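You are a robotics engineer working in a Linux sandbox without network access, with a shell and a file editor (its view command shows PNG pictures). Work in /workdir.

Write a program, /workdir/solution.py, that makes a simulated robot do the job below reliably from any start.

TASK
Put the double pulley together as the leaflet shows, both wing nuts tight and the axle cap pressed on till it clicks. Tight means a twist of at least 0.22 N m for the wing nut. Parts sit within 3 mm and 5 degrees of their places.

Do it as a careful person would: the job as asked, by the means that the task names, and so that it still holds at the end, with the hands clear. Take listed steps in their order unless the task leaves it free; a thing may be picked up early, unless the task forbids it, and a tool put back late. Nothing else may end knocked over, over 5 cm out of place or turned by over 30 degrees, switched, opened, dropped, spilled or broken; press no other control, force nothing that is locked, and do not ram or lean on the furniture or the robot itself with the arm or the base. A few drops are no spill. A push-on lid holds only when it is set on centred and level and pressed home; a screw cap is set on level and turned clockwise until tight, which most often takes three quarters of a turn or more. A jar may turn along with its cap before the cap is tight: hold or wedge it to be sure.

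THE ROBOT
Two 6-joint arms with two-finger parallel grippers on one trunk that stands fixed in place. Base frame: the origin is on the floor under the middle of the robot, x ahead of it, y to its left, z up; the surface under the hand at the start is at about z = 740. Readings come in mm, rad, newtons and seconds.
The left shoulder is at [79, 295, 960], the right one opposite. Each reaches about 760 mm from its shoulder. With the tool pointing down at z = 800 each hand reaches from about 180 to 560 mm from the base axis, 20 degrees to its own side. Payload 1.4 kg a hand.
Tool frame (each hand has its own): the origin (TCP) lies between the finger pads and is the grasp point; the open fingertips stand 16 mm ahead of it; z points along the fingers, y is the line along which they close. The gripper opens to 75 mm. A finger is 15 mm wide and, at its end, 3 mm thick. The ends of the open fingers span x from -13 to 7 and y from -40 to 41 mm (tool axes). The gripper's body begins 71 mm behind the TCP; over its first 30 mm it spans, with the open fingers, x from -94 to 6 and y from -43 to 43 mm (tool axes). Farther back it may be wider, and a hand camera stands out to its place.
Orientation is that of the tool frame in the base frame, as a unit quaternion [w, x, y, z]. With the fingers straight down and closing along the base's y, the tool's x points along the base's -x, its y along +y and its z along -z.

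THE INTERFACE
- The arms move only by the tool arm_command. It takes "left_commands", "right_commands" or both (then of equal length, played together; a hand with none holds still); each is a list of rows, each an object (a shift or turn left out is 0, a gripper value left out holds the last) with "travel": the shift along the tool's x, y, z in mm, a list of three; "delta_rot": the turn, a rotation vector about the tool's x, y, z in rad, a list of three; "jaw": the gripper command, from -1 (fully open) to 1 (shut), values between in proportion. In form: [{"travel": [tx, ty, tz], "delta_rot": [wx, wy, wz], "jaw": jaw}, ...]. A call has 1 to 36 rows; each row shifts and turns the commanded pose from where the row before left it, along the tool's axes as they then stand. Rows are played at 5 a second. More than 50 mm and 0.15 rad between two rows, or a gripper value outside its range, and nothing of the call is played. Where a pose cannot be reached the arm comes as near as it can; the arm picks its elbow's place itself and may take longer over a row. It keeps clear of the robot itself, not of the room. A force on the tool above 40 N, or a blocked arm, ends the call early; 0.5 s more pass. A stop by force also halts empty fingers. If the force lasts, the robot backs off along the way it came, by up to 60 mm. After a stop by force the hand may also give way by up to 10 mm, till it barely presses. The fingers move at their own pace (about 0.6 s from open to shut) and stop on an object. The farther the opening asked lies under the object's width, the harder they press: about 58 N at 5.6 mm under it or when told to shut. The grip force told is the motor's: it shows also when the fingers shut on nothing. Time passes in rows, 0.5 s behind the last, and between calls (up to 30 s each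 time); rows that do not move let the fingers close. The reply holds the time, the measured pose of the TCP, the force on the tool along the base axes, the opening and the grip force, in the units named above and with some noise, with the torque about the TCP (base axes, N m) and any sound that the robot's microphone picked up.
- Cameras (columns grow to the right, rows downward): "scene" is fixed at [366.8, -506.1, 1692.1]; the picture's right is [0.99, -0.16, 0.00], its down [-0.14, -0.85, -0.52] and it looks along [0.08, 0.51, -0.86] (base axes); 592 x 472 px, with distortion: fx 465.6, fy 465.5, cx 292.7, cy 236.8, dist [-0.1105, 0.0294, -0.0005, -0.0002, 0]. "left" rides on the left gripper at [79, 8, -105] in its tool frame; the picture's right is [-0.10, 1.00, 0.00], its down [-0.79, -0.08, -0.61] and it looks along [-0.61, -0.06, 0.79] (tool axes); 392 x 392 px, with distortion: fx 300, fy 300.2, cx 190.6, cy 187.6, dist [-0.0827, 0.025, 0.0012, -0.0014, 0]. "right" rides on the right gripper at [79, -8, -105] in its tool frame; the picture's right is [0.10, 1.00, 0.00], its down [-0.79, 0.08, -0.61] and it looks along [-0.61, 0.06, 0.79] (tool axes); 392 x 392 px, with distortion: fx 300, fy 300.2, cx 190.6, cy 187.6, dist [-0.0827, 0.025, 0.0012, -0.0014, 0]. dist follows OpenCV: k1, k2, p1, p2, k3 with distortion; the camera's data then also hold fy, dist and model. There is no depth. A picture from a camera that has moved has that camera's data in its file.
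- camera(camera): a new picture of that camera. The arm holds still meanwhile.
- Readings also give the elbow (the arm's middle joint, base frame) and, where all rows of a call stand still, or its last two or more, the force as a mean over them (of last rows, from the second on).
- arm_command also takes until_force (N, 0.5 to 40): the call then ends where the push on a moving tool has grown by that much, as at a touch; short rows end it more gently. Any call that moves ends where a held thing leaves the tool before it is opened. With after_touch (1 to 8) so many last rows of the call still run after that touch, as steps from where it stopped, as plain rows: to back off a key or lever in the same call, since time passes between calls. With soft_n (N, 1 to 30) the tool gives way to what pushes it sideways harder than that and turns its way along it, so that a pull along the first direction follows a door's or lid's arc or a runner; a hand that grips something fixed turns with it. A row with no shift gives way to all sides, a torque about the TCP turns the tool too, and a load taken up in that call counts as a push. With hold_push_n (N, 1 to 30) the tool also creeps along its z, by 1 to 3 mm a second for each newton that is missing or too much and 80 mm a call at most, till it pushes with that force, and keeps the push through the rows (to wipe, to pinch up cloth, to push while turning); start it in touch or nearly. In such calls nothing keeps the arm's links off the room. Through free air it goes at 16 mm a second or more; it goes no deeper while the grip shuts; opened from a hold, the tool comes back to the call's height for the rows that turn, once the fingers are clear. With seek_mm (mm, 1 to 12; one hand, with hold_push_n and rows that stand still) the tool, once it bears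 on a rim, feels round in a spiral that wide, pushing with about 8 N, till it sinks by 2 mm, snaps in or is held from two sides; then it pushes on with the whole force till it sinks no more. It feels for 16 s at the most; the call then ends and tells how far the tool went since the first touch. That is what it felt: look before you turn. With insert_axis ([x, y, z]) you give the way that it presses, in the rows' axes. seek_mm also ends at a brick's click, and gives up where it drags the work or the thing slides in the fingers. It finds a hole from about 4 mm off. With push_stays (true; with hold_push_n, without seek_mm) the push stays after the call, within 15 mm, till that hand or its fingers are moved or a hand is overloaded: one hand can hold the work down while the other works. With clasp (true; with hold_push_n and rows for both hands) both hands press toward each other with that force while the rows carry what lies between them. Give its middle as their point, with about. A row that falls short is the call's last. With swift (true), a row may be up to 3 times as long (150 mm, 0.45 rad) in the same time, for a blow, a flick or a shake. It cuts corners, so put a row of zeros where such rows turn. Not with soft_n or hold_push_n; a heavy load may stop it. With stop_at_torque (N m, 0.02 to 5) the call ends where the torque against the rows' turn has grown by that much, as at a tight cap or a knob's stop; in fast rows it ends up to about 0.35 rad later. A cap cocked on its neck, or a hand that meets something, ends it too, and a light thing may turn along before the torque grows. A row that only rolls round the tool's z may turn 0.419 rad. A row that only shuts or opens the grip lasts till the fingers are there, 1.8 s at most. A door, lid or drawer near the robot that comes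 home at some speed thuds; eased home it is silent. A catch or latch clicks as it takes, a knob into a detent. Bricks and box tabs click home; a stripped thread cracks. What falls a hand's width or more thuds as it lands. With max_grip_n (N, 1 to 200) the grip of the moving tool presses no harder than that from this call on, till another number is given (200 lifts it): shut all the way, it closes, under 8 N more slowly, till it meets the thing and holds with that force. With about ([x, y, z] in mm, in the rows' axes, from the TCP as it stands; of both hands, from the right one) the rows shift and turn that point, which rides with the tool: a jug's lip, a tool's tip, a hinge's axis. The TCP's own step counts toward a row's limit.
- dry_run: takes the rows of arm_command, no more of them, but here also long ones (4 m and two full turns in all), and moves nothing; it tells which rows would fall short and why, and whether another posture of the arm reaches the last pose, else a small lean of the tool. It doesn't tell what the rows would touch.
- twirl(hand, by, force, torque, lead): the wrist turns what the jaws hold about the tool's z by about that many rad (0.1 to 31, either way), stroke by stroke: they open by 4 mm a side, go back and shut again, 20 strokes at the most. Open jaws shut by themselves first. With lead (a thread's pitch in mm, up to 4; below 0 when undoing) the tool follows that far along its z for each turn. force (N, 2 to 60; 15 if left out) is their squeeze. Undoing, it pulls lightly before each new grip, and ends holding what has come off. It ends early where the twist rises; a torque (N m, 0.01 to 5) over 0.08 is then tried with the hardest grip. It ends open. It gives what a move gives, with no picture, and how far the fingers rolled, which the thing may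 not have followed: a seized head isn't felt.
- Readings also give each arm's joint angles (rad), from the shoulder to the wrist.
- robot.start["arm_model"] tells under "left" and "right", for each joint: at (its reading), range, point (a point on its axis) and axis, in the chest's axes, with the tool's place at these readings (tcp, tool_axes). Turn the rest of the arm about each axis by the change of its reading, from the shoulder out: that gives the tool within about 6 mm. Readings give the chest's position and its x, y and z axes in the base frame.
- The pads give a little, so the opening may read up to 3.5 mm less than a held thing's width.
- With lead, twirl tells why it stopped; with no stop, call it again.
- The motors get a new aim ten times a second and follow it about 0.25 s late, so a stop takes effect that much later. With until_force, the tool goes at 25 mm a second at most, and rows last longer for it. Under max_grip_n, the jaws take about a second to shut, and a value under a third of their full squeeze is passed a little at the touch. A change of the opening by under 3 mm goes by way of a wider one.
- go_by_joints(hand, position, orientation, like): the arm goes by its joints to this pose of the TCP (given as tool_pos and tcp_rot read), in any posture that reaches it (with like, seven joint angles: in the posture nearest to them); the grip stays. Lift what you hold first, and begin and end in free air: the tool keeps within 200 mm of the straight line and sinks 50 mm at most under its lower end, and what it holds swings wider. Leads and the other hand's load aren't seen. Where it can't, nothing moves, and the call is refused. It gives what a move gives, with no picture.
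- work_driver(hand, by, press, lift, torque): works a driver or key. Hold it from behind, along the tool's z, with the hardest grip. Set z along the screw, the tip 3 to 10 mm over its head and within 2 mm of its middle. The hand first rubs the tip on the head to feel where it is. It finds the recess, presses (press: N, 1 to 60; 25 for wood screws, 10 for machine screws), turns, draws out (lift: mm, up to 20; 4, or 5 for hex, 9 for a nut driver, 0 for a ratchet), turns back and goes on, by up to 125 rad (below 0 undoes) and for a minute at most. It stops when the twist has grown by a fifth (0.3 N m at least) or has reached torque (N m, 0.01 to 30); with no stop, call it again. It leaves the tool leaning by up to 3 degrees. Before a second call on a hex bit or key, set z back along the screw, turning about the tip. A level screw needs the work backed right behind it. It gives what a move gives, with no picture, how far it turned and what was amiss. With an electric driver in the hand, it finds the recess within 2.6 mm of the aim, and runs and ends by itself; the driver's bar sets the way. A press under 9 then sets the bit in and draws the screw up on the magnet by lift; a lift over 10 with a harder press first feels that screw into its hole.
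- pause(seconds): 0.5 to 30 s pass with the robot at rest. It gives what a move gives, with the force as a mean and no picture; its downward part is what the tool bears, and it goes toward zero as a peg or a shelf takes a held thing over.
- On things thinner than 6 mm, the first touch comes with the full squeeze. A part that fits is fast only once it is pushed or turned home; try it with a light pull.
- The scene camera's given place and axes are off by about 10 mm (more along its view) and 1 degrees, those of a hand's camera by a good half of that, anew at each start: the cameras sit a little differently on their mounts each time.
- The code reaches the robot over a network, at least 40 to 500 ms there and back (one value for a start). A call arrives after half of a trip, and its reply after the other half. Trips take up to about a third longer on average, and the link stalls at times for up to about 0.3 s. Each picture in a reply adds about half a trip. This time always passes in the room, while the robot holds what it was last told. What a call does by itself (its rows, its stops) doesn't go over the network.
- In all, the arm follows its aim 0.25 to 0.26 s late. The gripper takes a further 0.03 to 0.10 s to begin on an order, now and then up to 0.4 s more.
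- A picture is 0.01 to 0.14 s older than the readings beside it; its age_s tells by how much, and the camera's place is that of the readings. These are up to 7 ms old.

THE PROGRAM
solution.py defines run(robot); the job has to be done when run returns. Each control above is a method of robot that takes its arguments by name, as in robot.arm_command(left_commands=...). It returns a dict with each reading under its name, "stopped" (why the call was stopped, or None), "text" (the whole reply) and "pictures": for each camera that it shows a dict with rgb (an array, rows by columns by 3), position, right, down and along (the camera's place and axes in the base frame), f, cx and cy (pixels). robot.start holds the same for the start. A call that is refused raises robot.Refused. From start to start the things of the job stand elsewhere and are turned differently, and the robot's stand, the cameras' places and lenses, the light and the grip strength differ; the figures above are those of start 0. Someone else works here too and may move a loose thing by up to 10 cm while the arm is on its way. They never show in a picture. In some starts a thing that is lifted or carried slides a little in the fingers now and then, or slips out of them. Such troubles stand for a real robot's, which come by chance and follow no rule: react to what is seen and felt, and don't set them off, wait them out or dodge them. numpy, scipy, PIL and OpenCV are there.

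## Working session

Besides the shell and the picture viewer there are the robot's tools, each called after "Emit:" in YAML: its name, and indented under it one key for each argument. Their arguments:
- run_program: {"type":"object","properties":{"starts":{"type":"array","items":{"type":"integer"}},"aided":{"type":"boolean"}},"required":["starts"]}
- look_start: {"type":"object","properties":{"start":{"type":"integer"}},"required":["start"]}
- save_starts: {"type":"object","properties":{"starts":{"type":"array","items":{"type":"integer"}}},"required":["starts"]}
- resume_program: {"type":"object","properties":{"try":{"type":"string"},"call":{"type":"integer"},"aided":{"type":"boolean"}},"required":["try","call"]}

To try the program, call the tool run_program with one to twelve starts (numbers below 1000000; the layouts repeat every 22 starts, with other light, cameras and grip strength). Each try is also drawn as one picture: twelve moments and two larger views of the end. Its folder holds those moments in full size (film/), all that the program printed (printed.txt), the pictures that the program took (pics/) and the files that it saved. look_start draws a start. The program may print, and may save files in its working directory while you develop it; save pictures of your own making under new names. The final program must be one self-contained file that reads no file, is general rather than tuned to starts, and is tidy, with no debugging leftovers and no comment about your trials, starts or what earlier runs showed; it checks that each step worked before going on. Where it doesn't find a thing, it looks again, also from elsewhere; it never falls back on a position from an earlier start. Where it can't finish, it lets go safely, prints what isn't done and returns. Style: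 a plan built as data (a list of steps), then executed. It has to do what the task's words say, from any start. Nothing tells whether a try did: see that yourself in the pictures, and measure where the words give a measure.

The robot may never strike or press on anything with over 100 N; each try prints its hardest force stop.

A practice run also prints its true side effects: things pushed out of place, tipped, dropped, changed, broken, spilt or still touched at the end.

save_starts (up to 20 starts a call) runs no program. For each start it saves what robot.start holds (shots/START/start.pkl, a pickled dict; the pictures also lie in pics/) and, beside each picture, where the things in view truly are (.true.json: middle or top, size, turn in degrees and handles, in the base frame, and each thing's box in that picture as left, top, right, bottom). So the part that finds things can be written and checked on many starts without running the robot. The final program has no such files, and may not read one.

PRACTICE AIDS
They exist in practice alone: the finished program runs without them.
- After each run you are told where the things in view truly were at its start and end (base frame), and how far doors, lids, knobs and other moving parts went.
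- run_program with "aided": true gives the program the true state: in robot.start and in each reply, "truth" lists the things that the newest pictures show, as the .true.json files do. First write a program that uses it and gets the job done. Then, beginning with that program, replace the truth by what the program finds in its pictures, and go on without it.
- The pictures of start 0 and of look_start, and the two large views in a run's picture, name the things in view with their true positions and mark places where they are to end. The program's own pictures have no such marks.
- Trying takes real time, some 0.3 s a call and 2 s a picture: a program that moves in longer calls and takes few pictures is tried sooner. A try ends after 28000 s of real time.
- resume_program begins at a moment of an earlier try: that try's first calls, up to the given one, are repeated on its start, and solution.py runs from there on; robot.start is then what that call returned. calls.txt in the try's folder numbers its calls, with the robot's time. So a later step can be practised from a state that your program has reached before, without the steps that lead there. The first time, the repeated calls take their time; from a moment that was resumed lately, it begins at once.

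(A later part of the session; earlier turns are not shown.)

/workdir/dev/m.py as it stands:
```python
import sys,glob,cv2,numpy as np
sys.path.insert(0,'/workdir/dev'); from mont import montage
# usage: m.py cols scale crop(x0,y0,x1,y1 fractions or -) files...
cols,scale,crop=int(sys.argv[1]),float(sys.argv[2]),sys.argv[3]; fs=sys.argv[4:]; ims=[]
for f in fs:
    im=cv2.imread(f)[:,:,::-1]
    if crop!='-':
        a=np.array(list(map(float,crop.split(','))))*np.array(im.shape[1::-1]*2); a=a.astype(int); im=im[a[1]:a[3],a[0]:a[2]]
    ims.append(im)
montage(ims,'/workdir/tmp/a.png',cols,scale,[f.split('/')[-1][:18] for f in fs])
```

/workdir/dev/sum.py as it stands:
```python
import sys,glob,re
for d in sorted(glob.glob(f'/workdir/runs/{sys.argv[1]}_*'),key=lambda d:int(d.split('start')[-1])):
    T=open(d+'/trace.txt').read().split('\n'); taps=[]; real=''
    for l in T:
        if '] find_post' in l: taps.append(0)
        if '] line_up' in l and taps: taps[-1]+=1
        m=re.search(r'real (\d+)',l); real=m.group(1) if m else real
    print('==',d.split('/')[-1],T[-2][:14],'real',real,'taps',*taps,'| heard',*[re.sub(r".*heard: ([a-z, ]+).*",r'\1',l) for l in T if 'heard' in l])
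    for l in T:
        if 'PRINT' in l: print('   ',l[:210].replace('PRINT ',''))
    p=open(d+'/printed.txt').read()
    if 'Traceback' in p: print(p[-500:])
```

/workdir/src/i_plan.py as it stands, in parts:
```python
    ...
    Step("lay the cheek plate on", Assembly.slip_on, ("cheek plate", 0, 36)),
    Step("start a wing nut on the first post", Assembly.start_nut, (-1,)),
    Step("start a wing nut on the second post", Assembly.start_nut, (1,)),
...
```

```bash
cd /workdir; python dev/sum.py 018 | grep -v "did not close on the wing\|Not done" | cut -c1-150; for s in 1 5 12 14 17 6 8 11 13; do echo "== $s"; grep -E "NUT|STEP (start|tigh)" runs/018_start$s/trace.txt | head -11 | sed 's/np.float64//; s/STEP //; s/a wing nut on the //; s/ [0-9]*s\]/]/' | tr '\n' ' ' | cut -c1-330; echo; done
```

```text
== 018_start0 [568 870s] TRU real 1355 taps 2 1 | heard
    [176 293s] Trying to put a lower spacer on the second post: no good hold was found on the spacer.
    [281 452s] Trying to put a lower spacer on the second post: the spacer is not where it was.
    [381 588s] Trying to put a lower spacer on the second post: the frame is nowhere to be seen.
    [473 720s] Trying to put a lower spacer on the second post: the frame is nowhere to be seen.
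    [565 853s] Trying to put a lower spacer on the second post: the frame is nowhere to be seen.
== 018_start1 [1103 1677s] T real 2832 taps 1 1 6 3 1 1 1 1 1 1 1 | heard
    [140 227s] Trying to put a lower spacer on the first post: the spacer is not where it was.
== 018_start3 [893 1444s] TR real 1989 taps 1 2 1 1 1 1 1 1 1 1 1 | heard
    [263 442s] Trying to put an upper spacer on the first post: the spacer is not where it was.
    [426 697s] Trying to put an upper spacer on the second post: the spacer is not where it was.
    [540 879s] Trying to put an upper spacer on the second post: the spacer is not where it was.
    [653 1057s] Trying to put an upper spacer on the second post: the spacer is not where it was.
    [766 1236s] Trying to put an upper spacer on the second post: the spacer is not where it was.
    [880 1418s] Trying to put an upper spacer on the second post: the spacer is not where it was.
== 018_start5 [1017 1591s] T real 2765 taps 1 2 1 4 2 2 1 4 1 1 | heard
== 018_start6 [746 1441s] TR real 2829 taps 1 1 2 1 1 2 1 1 3 1 1 | heard snap
    [110 213s] Trying to put a lower spacer on the first post: the spacer is not where it was.
    [746 1441s] The pulley is put together, its wing nuts are tight and its cap has clicked.
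== 018_start8 [910 1719s] TR real 3038 taps 1 2 1 4 1 1 1 1 7 1 2 1 | heard snap
    [306 570s] Trying to put an upper spacer on the first post: the spacer is not where it was.
    [598 1057s] Trying to start a wing nut on the first post: the wing nut is not where it was.
    [910 1719s] The pulley is put together, its wing nuts are tight and its cap has clicked.
== 018_start10 [1086 1937s] T real 2294 taps 1 1 3 1 1 1 1 1 1 1 1 1 | heard
    [120 237s] Trying to put a lower spacer on the first post: the spacer is not where it was.
    [237 441s] Trying to put a lower spacer on the first post: the spacer is not where it was.
    [401 716s] Trying to put a lower spacer on the second post: the spacer is not where it was.
    [615 1099s] Trying to put an upper spacer on the first post: the spacer is not where it was.
    [732 1303s] Trying to put an upper spacer on the first post: the spacer is not where it was.
    [846 1506s] Trying to put an upper spacer on the first post: the spacer is not where it was.
    [960 1710s] Trying to put an upper spacer on the first post: the spacer is not where it was.
    [1073 1911s] Trying to put an upper spacer on the first post: the spacer is not where it was.
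== 018_start11 [717 1489s] TR real 2852 taps 1 1 2 1 2 1 1 7 1 2 1 | heard snap
    [154 315s] Trying to put a lower spacer on the second post: the spacer is not where it was.
    [717 1489s] The pulley is put together, its wing nuts are tight and its cap has clicked.
== 018_start12 [1239 1939s] T real 2681 taps 1 1 1 4 1 1 1 2 1 1 | heard
    [277 434s] Trying to put an upper spacer on the first post: the spacer is not where it was.
    [580 899s] Trying to start a wing nut on the second post: it slipped out of the right hand.
    [690 1056s] Trying to start a wing nut on the second post: the wing nut is not where it was.
== 018_start13 [706 1169s] TR real 2579 taps 1 1 1 7 1 2 2 4 1 2 1 | heard snap
    [706 1169s] The pulley is put together, its wing nuts are tight and its cap has clicked.
== 018_start14 [961 1748s] TR real 2926 taps 1 1 1 1 1 1 1 1 1 1 | heard
== 018_start17 [970 1638s] TR real 2828 taps 1 2 1 1 1 2 1 1 1 2 | heard
== 1
[536] start first post [577] NUT ((43.0), 46) [577] start second post [604] NUT ((41.0), 155) [604] tighten the first wing nut [613] NUT ((47.0), 61) [657] NUT ((41.0), 56) [660] tighten the second wing nut [668] NUT ((42.0), 4) [774] NUT ((40.0), 36) [880] NUT ((40.0), 28) 

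== 5
[465] start first post [489] NUT ((46.0), 148) [489] start second post [517] NUT ((41.0), 170) [517] tighten the first wing nut [525] NUT ((47.0), 145) [567] NUT ((40.0), 145) [570] tighten the second wing nut [578] NUT ((41.0), 73) [685] NUT ((41.0), 115) [792] NUT ((40.0), 139) 

== 12
[532] start first post [560] NUT ((40.0), 157) [560] start second post [795] NUT ((40.0), 172) [795] tighten the first wing nut [804] NUT ((40.0), 38) [910] NUT ((40.0), 158) [1016] NUT ((41.0), 164) [1122] NUT ((40.0), 157) [1228] NUT ((40.0), 162) 

== 14
[381] start first post [427] NUT ((44.0), 149) [427] start second post [454] NUT ((45.0), -4) [454] tighten the first wing nut [462] NUT ((47.0), 148) [511] NUT ((40.0), 140) [514] tighten the second wing nut [522] NUT ((40.0), 172) [629] NUT ((40.0), 171) [736] NUT ((40.0), -3) 

== 17
[406] start first post [430] NUT ((45.0), 43) [430] start second post [470] NUT ((42.0), 169) [470] tighten the first wing nut [478] NUT ((47.0), 44) [520] NUT ((40.0), 54) [523] tighten the second wing nut [531] NUT ((42.0), 109) [638] NUT ((40.0), 96) [745] NUT ((42.0), 78) 

== 6
[511] start first post [554] NUT ((47.0), 149) [554] start second post [576] NUT ((44.0), 53) [576] tighten the first wing nut [585] NUT ((45.0), 145) [632] NUT ((40.0), 136) [635] tighten the second wing nut [643] NUT ((47.0), 50) [678] NUT ((41.0), 60) 

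== 8
[595] start first post [716] NUT ((45.0), 54) [716] start second post [756] NUT ((45.0), 149) [756] tighten the first wing nut [765] NUT ((46.0), 52) [807] NUT ((40.0), 57) [810] tighten the second wing nut [818] NUT ((47.0), 149) [865] NUT ((40.0), 133) 

== 11
[517] start first post [540] NUT ((45.0), 149) [540] start second post [570] NUT ((46.0), 159) [570] tighten the first wing nut [578] NUT ((47.0), 145) [623] NUT ((40.0), 142) [626] tighten the second wing nut [634] NUT ((45.0), 159) [676] NUT ((40.0), 149) 

== 13
[455] start first post [494] NUT ((47.0), 158) [494] start second post [551] NUT ((44.0), 150) [551] tighten the first wing nut [560] NUT ((47.0), 154) [604] NUT ((40.0), 148) [607] tighten the second wing nut [615] NUT ((47.0), 152) [661] NUT ((40.0), 142) 
```

```bash
cd /workdir; show(){ awk -v a=$2 -v b=$3 '{n=substr($1,2)+0} n>=a&&n<=b' runs/018_start$1/trace.txt | sed -E 's/ +/ /g; s/ [0-9]+s\]/]/' | cut -c1-${4:-130}; }; declare -f show > dev/show.sh; show 1 590 604 | grep -v "fit wing"; show 1 604 604 600 | grep TRUTH | head -1;  show 5 508 517 400| grep -v "fit wing"; python dev/m.py 4 0.7 0.2,0.1,0.8,0.7 runs/018_start1/ov/060[04]_frame.jpg runs/018_start5/ov/051[0-7]_frame.jpg runs/018_start12/ov/0560_frame.jpg runs/018_start14/ov/0454_frame.jpg runs/018_start17/ov/0470_frame.jpg runs/018_start6/ov/0576_frame.jpg
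```

```text
[590] fit frame [284.02 12.94 738.5 ] -97.6 d [-5.53 6.03 -1.5 ] -3.9 s=0.36
[590] fit frame [282.74 6.11 741.2 ] -97.7 d [ 0.22 -1.31 1.1 ] 0.3 s=0.56
[591] r steer 3 [274.27 -60.46 810.54] h-237.8 lag [ 3.15 -5.14 -3.45] F [-0.6 -0.4 -0.9] Mz -0.03 w 14.1 
[592] r steer 2 [276.24 -57.1 813.6 ] h-237.8 lag [ 4.21 -4.54 -2.07] F [0.6 0.7 0.7] Mz -0.03 w 14.1 
[593] fit frame [284.36 5.69 741.5 ] -97.9 d [ 1.61 -0.42 1.5 ] -0.2 s=0.53
[594] r steer 2 [275.36 -60.6 814.4 ] h-238.6 lag [ 2.14 -3.1 -1.46] F [ 0.3 -0.6 -0.9] Mz 0.07 w 14.1 
[595] fit frame [284.72 4.98 741.1 ] -98.1 d [ 0.37 -0.71 1.1 ] -0.2 s=0.54
[596] r steer 2 [276.2 -62.71 814.15] h-242.2 lag [ 1.13 -3.76 -1.86] F [ 0.1 0.9 -0.6] Mz 0.01 w 14.1 
[597] fit frame [284.66 5.33 741.3 ] -98.1 d [-0.06 0.35 1.3 ] 0.0 s=0.53
[598] r steer 2 [275.94 -60.06 816.77] h-247.3 lag [ 1.77 -3.2 0.8 ] F [-0.4 0.1 -0.6] Mz 0.05 w 14.1 
[599] r find_post 7 [277.02 -58.87 805.22] h-247.3 lag [ 2.77 -1.8 4.22] F [ 0.4 -0.5 1.4] Mz 0.03 w 14.1 
[600] r start_nut 20 [268.79 -52.51 803.23] h-36.3 lag [-5.72 4.62 1.98] F [-0.9 1.6 2.2] Mz 0.01 w 14.1 
[601] r start_nut 2 [273.54 -57.22 804.19] h-37.0 lag [-0.82 -0.18 -1.02] F [ 0.1 1.4 -0.9] Mz 0.01 w 14.1 
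[602] r let_go 2 [272.25 -60.89 803.91] h-37.1 lag [-2.12 -3.88 -1.52] F [-0.3 0.6 -0.2] Mz 0.02 w 28.0 
[603] r let_go 4 [274.51 -56.95 834.92] h-37.2 lag [ 0.28 -0.28 -2.42] F [-0.3 -0.3 -0.6] Mz 0.04 w 28.0 
[604] fit frame [287.02 5.04 741.5 ] -92.6 d [ 2.35 -0.29 1.5 ] 5.5 s=0.42
[604] fit frame [287.38 5.17 740.6 ] -91.9 d [ 0.1 0.02 -0.2 ] 0.0 s=0.57
[604] NUT (np.float64(41.0), 155)
[604] TRUTH [('pulley fr', [288.0, 7.0], -92.0, [740.0, 792.0]), ('pulley wh', [288.0, 7.0], 111.0, [744.0, 757.0]), ('cheek pla',
[604] TRUTH [('pulley fr', [288.0, 7.0], -92.0, [740.0, 792.0]), ('pulley wh', [288.0, 7.0], 111.0, [744.0, 757.0]), ('cheek pla',
[604] CHECKPOINT start a wing nut on the second post True real 1401
[604] STEP tighten the first wing nut
[604] TRUTH [('pulley fr', [288.0, 7.0], -92.0, [740.0, 792.0]), ('pulley wh', [288.0, 7.0], 111.0, [744.0, 757.0]), ('cheek pla', [288.0, 8.0], -92.0, [776.0, 780.0]), ('eye plate', [288.0, 15.0], -92.0, [758.0, 762.0]), ('brass spa', [290.0, 57.0], 166.0, [762.0, 776.0]), ('brass spa', [286.0, -43.0], 49.0, [744.0, 758.0]), ('pulley wh', [288.0, 7.0], 14.0, [762.0, 775.0]), ('brass spa', [290.0, 57.0], 82.0, [744.0, 758.0]), ('brass spa', [286.0, -42.0], -173.0, [762.0, 776.0]), ('wing nut', [290.0, 57.0], -119.0, [787.0, 807.0]), ('wing nut', [262.0, -53.0], -5.0, [731.0, 773.0])]
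[508] fit frame [290.26 -1.68 739.7 ] 86.7 d [-0.61 0.49 -0.3 ] 0.0 s=0.57
[509] r steer 2 [285.2 31.34 809.13] h-233.1 lag [-2.86 -0.58 2.04] F [-0.8 -1.5 -0.8] Mz -0.01 w 14.8 
[510] fit frame [289.13 -2.12 739. ] 86.7 d [-1.13 -0.43 -1. ] 0.0 s=0.55
[511] r steer 2 [285.23 31.19 809.43] h-235.4 lag [-2.28 -1.43 2.3 ] F [-0.5 -0.8 -0.9] Mz -0.01 w 14.8 
[512] r find_post 6 [285.7 32.66 803.62] h-235.7 lag [-1.88 0.17 7.07] F [-0.6 -0.5 0.4] Mz 0.01 w 14.8 
[513] r start_nut 20 [284.52 31.37 797.04] h-25.5 lag [-3.2 -1. 0.46] F [-0.1 -0.1 -0.5] Mz 0.03 w 14.8 
[514] r start_nut 2 [285.08 32.22 800.84] h-25.5 lag [-2.6 -0.2 0.26] F [ 0.2 0. -0.4] Mz 0.03 w 14.8 
[515] r let_go 2 [284.78 31.13 801.25] h-25.4 lag [-2.9 -1.3 0.66] F [ 0.5 1.5 -0.5] Mz 0.02 w 28.0 
[516] r let_go 4 [286.09 32.88 833. ] h-25.4 lag [-1.3 -0.1 0.36] F [-1.6 0.7 0. ] Mz -0.02 w 28.0 
[517] fit frame [292.1 -1.13 738.7 ] 84.5 d [ 2.97 0.99 -1.3 ] -2.2 s=0.50
[517] NUT (np.float64(41.0), 170)
[517] TRUTH [('pulley fr', [292.0, 0.0], -96.0, [740.0, 792.0]), ('pulley wh', [292.0, -1.0], -92.0, [762.0, 775.0]), ('cheek pla', [292.0, -1.0], -96.0, [776.0, 780.0]), ('eye plate', [293.0, 7.0], -96.0, [758.0, 762.0]), ('brass spa', [297.0, 49.0], -80.0, [744.0, 758.0]), ('brass spa', [287.0, -51.0], 126.0, [762.0, 776.0]), ('pulley wh', [292.0, -1.0], 54.0, [744.0, 757.0]), ('brass spa', [297
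[517] TRUTH [('pulley fr', [292.0, 0.0], -96.0, [740.0, 792.0]), ('pulley wh', [292.0, -1.0], -92.0, [762.0, 775.0]), ('cheek pla', [292.0, -1.0], -96.0, [776.0, 780.0]), ('eye plate', [293.0, 7.0], -96.0, [758.0, 762.0]), ('brass spa', [297.0, 49.0], -80.0, [744.0, 758.0]), ('brass spa', [287.0, -51.0], 126.0, [762.0, 776.0]), ('pulley wh', [292.0, -1.0], 54.0, [744.0, 757.0]), ('brass spa', [297
[517] CHECKPOINT start a wing nut on the second post True real 1234
[517] STEP tighten the first wing nut
```

View /workdir/tmp/a.png

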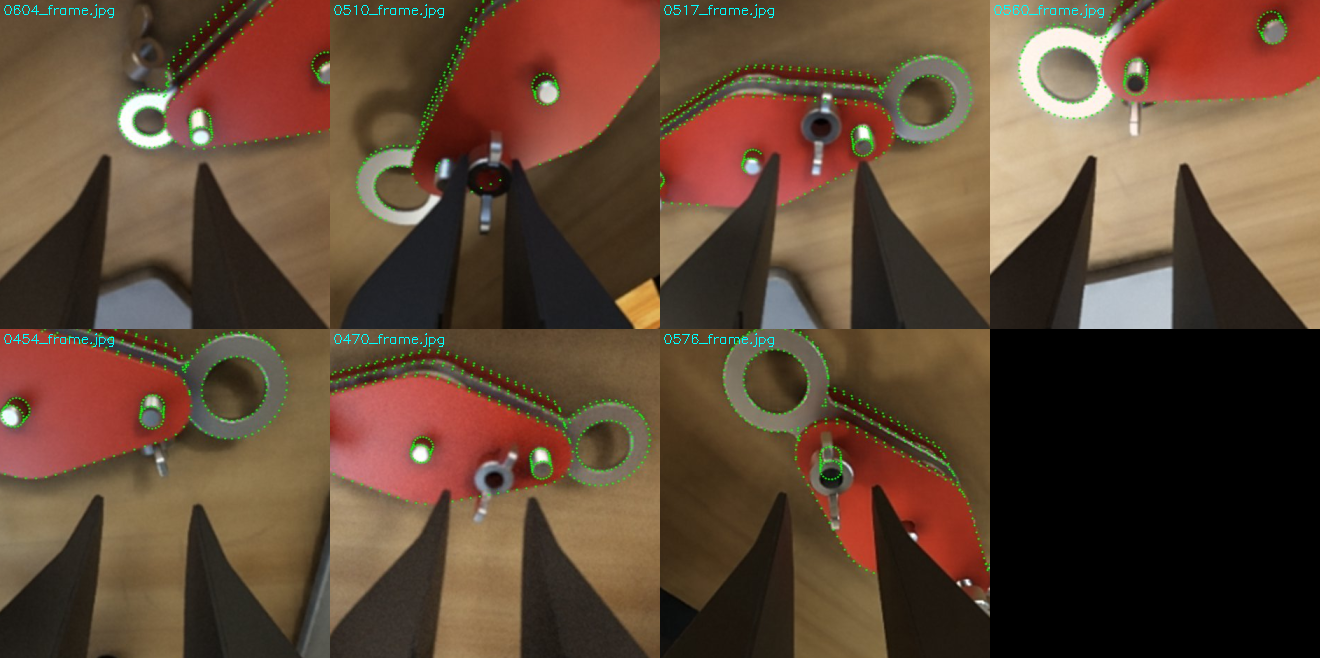

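```bash
cd /workdir; . dev/show.sh; for a in "1 586 597" "5 498 510" "12 540 553" "14 436 447" "17 450 462"; do echo == $a; show $a 105 | grep -E "fit wing|find_post wing|pick_up"; done; python dev/m.py 5 0.9 0.33,0.25,0.67,0.65 $(ls runs/018_start1/ov/0590_wing*.jpg runs/018_start5/ov/050[0-9]_wing*.jpg runs/018_start12/ov/054[3-9]_wing*.jpg runs/018_start14/ov/044[0-5]_wing*.jpg runs/018_start17/ov/045[3-9]_wing*.jpg | head -10)
```

```text
== 1 586 597
[586] r pick_up 2 [ 508.85 -399.93 757.21] h34.8 lag [ 4.26 -3.37 7.89] F [-0.3 -0.5 2. ] Mz 0.0 w 14.1 
[586] find_post wing nut right held [ 2.5 0. 16.44] lean 6 cost 0.93 52.0
[590] fit wing nut [287.06 -45.53 804.58] 112.6 d [ 0.7 -2.2 0. ] -6.3 s=0.44
[590] fit wing nut [287.66 -28.43 804.58] 111.3 d [-0.25 -0.6 0. ] -6.8 s=0.51
[593] fit wing nut [275.95 -38.83 797.42] 116.0 d [-1.15 3.85 0. ] 1.2 s=0.53
[595] fit wing nut [274.81 -43.02 797.44] 118.1 d [-0.7 -0.6 0. ] 2.8 s=0.55
[597] fit wing nut [277.27 -46.14 797.67] 119.1 d [ 0.55 -0.95 0. ] 4.7 s=0.53
== 5 498 510
[499] r pick_up 2 [ 467.11 -159.08 759.87] h-253.1 lag [-1.9 0.67 11.83] F [-0.9 0.4 3.7] Mz 0.06 w 14.8 
[499] find_post wing nut right held [-0.51 0. 15.87] lean 0 cost 0.58 52.0
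[503] fit wing nut [291.1 48.63 802.85] 124.7 d [-0.6 0.05 0. ] -1.4 s=0.43
[503] fit wing nut [295.9 60.28 802.85] 121.5 d [ 1.7 -0.7 0. ] -4.9 s=0.41
[506] fit wing nut [296.71 51.2 793.05] 127.9 d [3.8 3.3 0. ] 1.4 s=0.53
[508] fit wing nut [293.79 48.53 793.32] 129.7 d [-1.85 -0.35 0. ] 2.8 s=0.50
[510] fit wing nut [292.19 47.07 793.04] 128.5 d [0.65 1.3 0. ] 2.3 s=0.58
== 12 540 553
[542] r pick_up 2 [ 543.94 -168.35 760.35] h-26.1 lag [0.43 0.21 6.04] F [ 0. -0.3 2.2] Mz 0.07 w 14.0 
[542] find_post wing nut right held [ 2.37 0. 16.32] lean 6 cost 0.78 52.0
[546] fit wing nut [292.33 -45.55 803.82] -67.1 d [2.6 3.9 0. ] -4.7 s=0.43
[546] fit wing nut [273.08 -44.45 803.82] -67.8 d [ 0.45 -0.15 0. ] -7.8 s=0.68
[549] fit wing nut [290.32 -46.83 795.39] -62.1 d [-0.9 0.65 0. ] -0.4 s=0.53
[551] fit wing nut [292.92 -47.81 795.09] -54.7 d [-0.55 0.9 0. ] 7.8 s=0.60
[553] fit wing nut [293.08 -49.61 793.31] -70.0 d [ 0.35 -0.65 0. ] -8.0 s=0.68
== 14 436 447
[436] r pick_up 2 [ 522.91 -219.67 756.1 ] h-12.3 lag [-0.38 6.55 7.77] F [-0.7 -0.4 2.6] Mz 0.0 w 14.1 
[436] find_post wing nut right held [ 0.6 0. 16. ] lean 0 cost 0.51 52.0
[440] fit wing nut [292.53 44.1 803.07] -50.3 d [-0.9 -3.85 0. ] 3.7 s=0.44
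[440] fit wing nut [275.78 54.55 803.07] -59.3 d [-2.2 1.05 0. ] -8.0 s=0.52
[443] fit wing nut [292.75 44.94 794.62] -62.0 d [-3.6 -1.75 0. ] -8.0 s=0.51
[445] fit wing nut [291.87 52.41 793.53] -46.9 d [-4.05 3.3 0. ] 8.0 s=0.63
[447] fit wing nut [296.03 47.9 793.54] -60.5 d [ 2.7 -2. 0. ] -7.4 s=0.66
== 17 450 462
[451] fit wing nut [294.31 49.66 795.59] -54.9 d [0.9 0.7 0. ] -1.8 s=0.47
[456] fit wing nut [292.22 50.34 805.53] -52.3 d [-2. 3.5 0. ] 0.8 s=0.50
[459] fit wing nut [292.88 52.93 790.53] -57.7 d [0.9 5. 0. ] -4.7 s=0.54
[461] fit wing nut [291.42 45.46 784.86] -56.4 d [-0.2 0.85 0. ] -3.0 s=0.58
```

View /workdir/tmp/a.png

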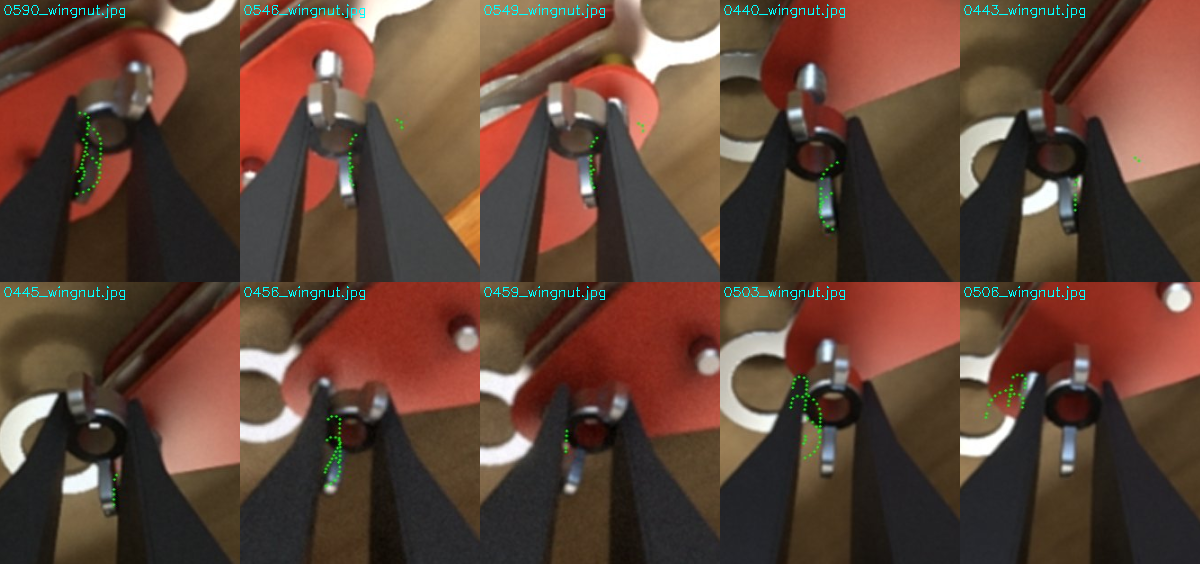

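```bash
cd /workdir; wc -l src/*.py; cat src/a_geometry.py src/b_arm.py
```

```text
  137 src/a_geometry.py
  278 src/b_arm.py
  102 src/c_view.py
  154 src/cc_shapes.py
  214 src/d_find.py
  113 src/e_calibrate.py
   86 src/f_grasp.py
  337 src/g_handle.py
  129 src/h_fasten.py
   59 src/i_plan.py
 1609 total
"""Puts the double pulley together as its leaflet shows.

Both hands first survey the table. The survey finds the parts and also calibrates each
arm and its camera. The frame is then set where both hands reach it, and the steps of
PLAN (at the end of the file) are carried out, each one checked before the next.

Lengths are in mm, angles in rad, forces in N; places are in the robot's base frame.
"""
from collections import Counter
from dataclasses import dataclass, field, replace
from itertools import permutations, product

import cv2
import numpy as np
from scipy import ndimage, spatial
from scipy.spatial.transform import Rotation

DEG = np.pi / 180


class Trouble(Exception):
    """A step did not work out."""


class Slipped(Trouble):
    """A part has left the hand that held it."""


class Lost(Trouble):
    """A part is not where it was last seen."""


# --------------------------------------------------------------------------- geometry

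UP = np.array([0.0, 0.0, 1.0])
FINGERS_DOWN = np.diag([-1.0, 1.0, -1.0])


def spin(axis, angle):
    """Rotation matrix about base axis 0, 1 or 2, or a stack of them."""
    angle = np.asarray(angle, float)
    i, j, k = axis, (axis + 1) % 3, (axis + 2) % 3
    matrix = np.zeros(angle.shape + (3, 3))
    matrix[..., i, i] = 1
    matrix[..., j, j] = matrix[..., k, k] = np.cos(angle)
    matrix[..., k, j] = np.sin(angle)
    matrix[..., j, k] = -np.sin(angle)
    return matrix


def rotation(vector):
    return Rotation.from_rotvec(vector).as_matrix()


def rotation_vector(matrix):
    return Rotation.from_matrix(matrix).as_rotvec()


def direction(angle):
    """Level unit vector(s) at that angle from the x axis."""
    angle = np.asarray(angle, float)
    return np.stack([np.cos(angle), np.sin(angle), np.zeros_like(angle)], -1)


def bearing(vector):
    return np.arctan2(vector[1], vector[0])


def wrapped(angle, period=2 * np.pi):
    return (angle + period / 2) % period - period / 2


def apart(a, b):
    """Level distance between points."""
    return np.linalg.norm(np.asarray(a)[..., :2] - np.asarray(b)[..., :2], axis=-1)


def at_height(point, z):
    return np.array([point[0], point[1], z], float)


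def attitude(heading, lean=0.0, toward=None):
    """Fingers down, the camera looking along heading, the fingertips leant toward a bearing."""
    toward = heading if toward is None else toward
    return spin(2, toward) @ spin(1, -lean) @ spin(2, heading - toward) @ FINGERS_DOWN


class Pose:
    """A place p and axes R; pose @ pose chains two, pose(points) maps points."""

    def __init__(self, p, R=np.eye(3)):
        self.p, self.R = np.array(p, float), np.array(R, float)

    def __matmul__(self, other):
        return Pose(self.p + self.R @ other.p, self.R @ other.R)

    def __call__(self, points):
        return np.asarray(points, float) @ self.R.T + self.p

    def __add__(self, shift):
        return Pose(self.p + shift, self.R)

    def inverse(self):
        return Pose(-self.R.T @ self.p, self.R.T)

    @property
    def yaw(self):
        return bearing(self.R[:, 0])

    @property
    def heading(self):
        """Of a tool: the way that its camera looks."""
        return bearing(self.R[:, 1]) - np.pi / 2


def distinct(poses):
    """The poses without those that are much like an earlier one."""
    kept = []
    for pose in poses:
        if all(np.linalg.norm(pose.p - other.p) > 3 or abs(wrapped(pose.yaw - other.yaw)) > 3 * DEG for other in kept):
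            kept.append(pose)
    return kept


def rectangle(half):
    """Points all round a level rectangle about the origin."""
    corners = np.array([[1, 1], [-1, 1], [-1, -1], [1, -1], [1, 1]]) * half
    return np.array([np.interp(np.arange(0, 4, 1 / 80), range(5), column) for column in [*corners.T, np.zeros(5)]]).T


def least_squares(residuals, x, rounds=1, step=1e-3):
    """Gauss-Newton steps with a numerical Jacobian."""
    for _ in range(rounds):
        now = residuals(x)
        jacobian = np.array([residuals(x + d) - now for d in np.eye(len(x)) * step]).T / step
        x = x - np.linalg.solve(jacobian.T @ jacobian, jacobian.T @ now)
    return x


# --------------------------------------------------------------------------- the arms

UPPER_ARM, FOREARM, WRIST = 264.0, np.array([-60.0, 0.0, 245.0]), 74.0
SHOULDER_OUT, HAND = 20.0, np.array([44.0, 0.0, 166.3])
JOINT_LOW = np.array([-2.4, -1.50, 0.52, -1.50, -1.45, -2.0])
JOINT_HIGH = np.array([2.4, 2.00, 3.00, 1.50, 1.45, 2.0])
TIP = 16.0                      # the fingertips' lead over the grasp point
FULL_OPENING = 75.0
OPEN_TIPS = np.array([[6.0, -39.15, 15.7], [6.0, 39.15, 15.7]])     # the corners that the camera sees
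ROW_TRAVEL, ROW_TURN, ROWS_PER_CALL = 45.0, 0.14, 36
CRUISE = 850.0                  # height of the tool on its way across the table

# What calibration finds out about an arm: (usual value, spread) of each figure.
ERROR_MODEL = {
    "zero": (np.zeros(6), np.array([0.7, 1.2, 1.2, 3, 3, 3]) * DEG),
    "sag": (np.array([0.08, -0.12, 0.95, 0.2]) * DEG, np.array([0.02, 0.04, 0.15, 0.1]) * DEG),
    "shift": (np.zeros(3), np.full(3, 4.0)),
    "tilt": (np.array([0.25, -0.55]) * DEG, np.full(2, 0.3 * DEG)),
    "camera_shift": (np.zeros(3), np.full(3, 5.0)),
    "camera_turn": (np.zeros(3), np.full(3, 0.5 * DEG)),
}
ERROR_COUNT = sum(len(usual) for usual, _ in ERROR_MODEL.values())
MID_POSTURE = np.array([0.0, 0.8, 1.6, 0.74, 0.0, 0.0])


def forward(q):
    """Place and axes of the tool, seen from the arm's base, for joint angles q (one set or a stack)."""
    axes = spin(2, q[..., 0])
    place = axes @ [SHOULDER_OUT, 0, 0]
    for bend, link in ((q[..., 1], [0, 0, UPPER_ARM]), (q[..., 2], FOREARM),
                       (q[..., 3] - np.pi, [0, 0, -WRIST])):
        axes = axes @ spin(1, bend)
        place = place + axes @ link
    axes = axes @ spin(0, q[..., 4]) @ FINGERS_DOWN @ spin(2, q[..., 5])
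    return place + axes @ HAND, axes


def wrist_angles(axes):
    """Pitch, side lean and roll of tool axes that are given in the arm's own plane."""
    pitch, side = np.arctan2(axes[0, 2], -axes[2, 2]), np.arcsin(np.clip(axes[1, 2], -1, 1))
    rest = (spin(1, -pitch) @ spin(0, side) @ FINGERS_DOWN).T @ axes
    return pitch, side, np.arctan2(rest[1, 0], rest[0, 0])


def joints_for(base, pose):
    """Joint angles for a tool pose; the elbow comes out straight where it is too far."""
    pose = base.inverse() @ pose
    wrist = pose(-HAND)
    swing = bearing(wrist)
    pitch, side, roll = wrist_angles(spin(2, -swing) @ pose.R)
    out = np.hypot(*wrist[:2]) - WRIST * np.sin(pitch) - SHOULDER_OUT
    up = wrist[2] + WRIST * np.cos(pitch)
    forearm = np.linalg.norm(FOREARM)
    cosine = (out ** 2 + up ** 2 - UPPER_ARM ** 2 - forearm ** 2) / (2 * UPPER_ARM * forearm)
    bend = np.arccos(np.clip(cosine, -1, 1))
    shoulder = np.arctan2(out, up) - np.arctan2(forearm * np.sin(bend), UPPER_ARM + forearm * np.cos(bend))
    elbow = bend + np.arctan2(-FOREARM[0], FOREARM[2])
    return np.array([swing, shoulder, elbow, np.pi - pitch - shoulder - elbow, side, roll])


def joint_errors(q, errors):
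    """How far the links truly stand from the motors' readings: zero points and sag."""
    shoulder, elbow = q[..., 1], q[..., 1] + q[..., 2]
    pitch = np.pi - elbow - q[..., 3]
    on_elbow = 1.55 * np.sin(pitch) + 0.0186 * (FOREARM[2] * np.sin(elbow) + FOREARM[0] * np.cos(elbow)) - 4.5
    on_shoulder = on_elbow + 0.0294 * UPPER_ARM * np.sin(shoulder) - 4.0
    total = np.broadcast_to(errors["zero"], q.shape).copy()
    total[..., 1:5] += errors["sag"] * np.stack([on_shoulder, on_elbow, np.sin(pitch), np.sin(q[..., 4])], -1)
    return total


class Arm:
    """One arm with its hand. Poses are true ones unless they are called read or aim."""

    def __init__(self, robot, name):
        self.robot, self.name = robot, name
        self.side = side = 1 if name == "left" else -1
        self.base = Pose([60, 300 * side, 960])
        self.mount = Pose([79.2, 7.75 * side, -104.7], Rotation.from_matrix(np.array(
            [[-0.0974 * side, 0.9952, 0], [-0.7867, -0.077 * side, -0.6125],
             [-0.6096, -0.0597 * side, 0.7905]]).T).as_matrix())
        self.set_errors(np.zeros(ERROR_COUNT))
        self.reply = robot.start
        self.reading_bias, self.wood = np.zeros(3), np.zeros(3)
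        self.aim = self.read_pose()
        self.parked, self.clicks = False, 0

    # Calibration

    def set_errors(self, scores):
        """Takes the arm's errors as multiples of their spreads."""
        self.scores, self.errors, at = np.array(scores), {}, 0
        for key, (usual, spread) in ERROR_MODEL.items():
            self.errors[key] = usual + spread * scores[at:at + len(usual)]
            at += len(usual)
        tilt = rotation(np.r_[self.errors["tilt"] * [self.side, 1], 0])
        drift = tilt @ forward(MID_POSTURE + self.errors["zero"])[0] - forward(MID_POSTURE)[0]
        self.true_base = Pose(self.base.p + self.errors["shift"] - drift, tilt)
        self.true_mount = Pose(self.mount.p + self.errors["camera_shift"],
                               rotation(self.errors["camera_turn"]) @ self.mount.R)

    def true_tool(self, q):
        place, axes = forward(q + joint_errors(q, self.errors))
        return self.true_base(place), self.true_base.R @ axes

    def read_joints_for(self, pose):
        true = joints_for(self.true_base, pose)
        return true - joint_errors(true - joint_errors(true, self.errors), self.errors)

    def as_read(self, pose):
        return self.base @ Pose(*forward(self.read_joints_for(pose)))

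    def room(self, pose):
        """How far the joints stay from their working limits; below zero is out of reach."""
        q = self.read_joints_for(pose)
        return min((q - JOINT_LOW).min(), (JOINT_HIGH - q).min())

    # Readings

    def read_pose(self):
        w, x, y, z = self.reply[f"{self.name}_tcp_rot"]
        return Pose(self.reply[f"{self.name}_tool_pos"] + self.reading_bias,
                    Rotation.from_quat([x, y, z, w]).as_matrix())

    @property
    def pose(self):
        return Pose(*self.true_tool(joints_for(self.base, self.read_pose())))

    @property
    def opening(self):
        return self.reply[f"{self.name}_width"]

    @property
    def force(self):
        return np.array(self.reply[f"{self.name}_force"])

    @property
    def torque(self):
        """With which something resists a clockwise turn of the hand."""
        return self.reply[f"{self.name}_moment"][2]

    def bearing_of(self, point):
        return bearing(point - self.base.p)

    def look(self):
        picture = self.robot.camera(camera=self.name)["pictures"][self.name]
        axes = np.array([picture["right"], picture["down"], picture["along"]]).T
        tool = Pose(picture["position"], Rotation.from_matrix(axes).as_matrix()) @ self.mount.inverse()
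        self.reading_bias += 0.3 * (tool.p - self.read_pose().p)
        return View(self, picture, joints_for(self.base, tool))

    # Motion

    def play(self, aims, opening=None, **options):
        """Plays one row for each aim. Tells whether all were played without a stop."""
        self.parked = False
        for first in range(0, len(aims), ROWS_PER_CALL):
            rows, before = [], self.aim
            for aim in aims[first:first + ROWS_PER_CALL]:
                step, self.aim = self.aim.inverse() @ aim, aim
                rows.append({"travel": step.p.round(4).tolist(),
                             "delta_rot": rotation_vector(step.R).round(7).tolist()})
                if opening is not None:
                    rows[-1]["jaw"] = float(np.clip(1 - 2 * opening / FULL_OPENING, -1, 1))
            try:
                self.reply = self.robot.arm_command(**{f"{self.name}_commands": rows}, **options)
            except self.robot.Refused as refusal:
                self.aim = before
                raise Trouble(f"the {self.name} arm refused a move: {refusal}") from refusal
            stopped, heard = self.reply["stopped"], str(self.reply.get("heard"))
            self.clicks += "snap" in heard or "click" in heard
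            if stopped or "out of reach" in self.reply["text"]:
                self.aim = self.read_pose()
            if stopped and "left the tool" in stopped:
                raise Slipped(f"it slipped out of the {self.name} hand")
            if stopped:
                return False
        return True

    def move(self, aims, opening=None):
        """Plays rows that are not meant to be stopped, and comes to rest."""
        if not self.play(aims + aims[-1:], opening):
            raise Trouble(f"the {self.name} arm was {self.reply['stopped']}")

    def to_polar(self, pose):
        offset = pose.p - self.base.p
        swing = bearing(offset)
        return np.r_[swing, np.hypot(*offset[:2]), offset[2], wrist_angles(spin(2, -swing) @ pose.R)]

    def from_polar(self, polar):
        swing, out, up, pitch, side, roll = polar
        return Pose(self.base.p + out * direction(swing) + up * UP,
                    spin(2, swing) @ spin(1, -pitch) @ spin(0, side) @ FINGERS_DOWN @ spin(2, roll))

    def route(self, start, goal, travel):
        """Aims that lead round the arm's base from one pose to another, easing in and out."""
        a, b = self.to_polar(start), self.to_polar(goal)
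        change = np.abs(b - a)
        length = np.linalg.norm([change[0] * max(a[1], b[1]), change[1], change[2]])
        count = int(1.35 * max(length / travel, (change[0] + np.linalg.norm(change[3:])) / ROW_TURN)) + 1
        share = np.arange(1, count + 1) / count
        aims = []
        for part in share - 0.3 * np.sin(2 * np.pi * share) / (2 * np.pi):
            polar = a + part * (b - a)
            while self.read_joints_for(self.from_polar(polar))[2] < JOINT_LOW[2] - 0.04 and polar[1] > 200:
                polar[1] -= 1
            aims.append(self.as_read(self.from_polar(polar)))
        return aims

    def go(self, *goals, travel=ROW_TRAVEL, opening=None):
        """Moves through free air by way of these poses."""
        start, aims = Pose(*self.true_tool(joints_for(self.base, self.aim))), []
        for goal in goals:
            aims += self.route(start, goal, travel)
            start = goal
        self.move(aims, opening)

    def rise(self):
        if self.pose.p[2] < CRUISE - 15:
            self.go(Pose(at_height(self.pose.p, CRUISE), self.pose.R), travel=25)

    def fly(self, goal, opening=None):
        """Rises clear of everything on the table, crosses it and comes down to a pose."""
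        self.rise()
        self.go(Pose(at_height(goal.p, max(CRUISE, goal.p[2] + 12)), goal.R), goal, travel=35, opening=opening)

    def steer(self, goal, travel=10.0, level=False):
        """Moves the aim by what the tool is short of the goal, which also takes up friction."""
        now, wanted = self.read_pose(), self.as_read(goal)
        shift, turn = wanted.p - now.p, rotation_vector(wanted.R @ now.R.T)
        self.shift(at_height(shift, 0) if level else shift, travel, turn)

    def shift(self, shift, travel=10.0, turn=np.zeros(3)):
        count = int(max(np.linalg.norm(shift) / travel, np.linalg.norm(turn) / ROW_TURN)) + 1
        self.move([Pose(self.aim.p + shift * share, rotation(turn * share) @ self.aim.R)
                   for share in np.arange(1, count + 1) / count])

    def lag(self):
        """How far the tool stays above its aim; this grows as it presses on something."""
        return self.read_pose().p[2] - self.aim.p[2]

    def touch_down(self, most):
        """Goes on down till the tool bears lightly on something. Tells whether it does."""
        free = self.lag()
        for _ in range(int(np.ceil(most / 4))):
            self.shift(-4 * UP, travel=2.1)
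            if self.lag() > free + 3:
                return True
        return False

    def press(self, depth):
        """Sinks the aim below a tool that bears on something, till that clicks or the aim is so deep."""
        free, clicks = self.lag(), self.clicks
        while self.clicks == clicks and self.lag() < free + depth and self.force[2] < 28:
            self.shift(-6 * UP, travel=3.1)
        self.shift(-6 * UP, travel=3.1)
        self.shift((self.lag() - free) * UP)

    def relax(self):
        """Takes the aim back to where the tool is, so that it neither pushes nor twists."""
        now = self.read_pose()
        self.shift(now.p - self.aim.p, turn=rotation_vector(now.R @ self.aim.R.T))

    def set_jaws(self, opening):
        self.move([self.aim], opening)

    def twist(self, centre, start, end, opening, step, **options):
        """Sets the jaws, then turns the upright hand about a point from one heading to another."""
        headings = np.linspace(start, end, int(abs(end - start) / step) + 2)[1:]
        aims = [self.as_read(Pose(centre, attitude(heading))) for heading in headings]
        return self.play([self.aim] + aims + aims[-1:], opening, swift=step > ROW_TURN, **options)

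    def park(self):
        if not self.parked:
            self.fly(self.from_polar([45 * DEG * self.side, 270, -40, 0, 0, 0]), FULL_OPENING)
            self.parked = True
```

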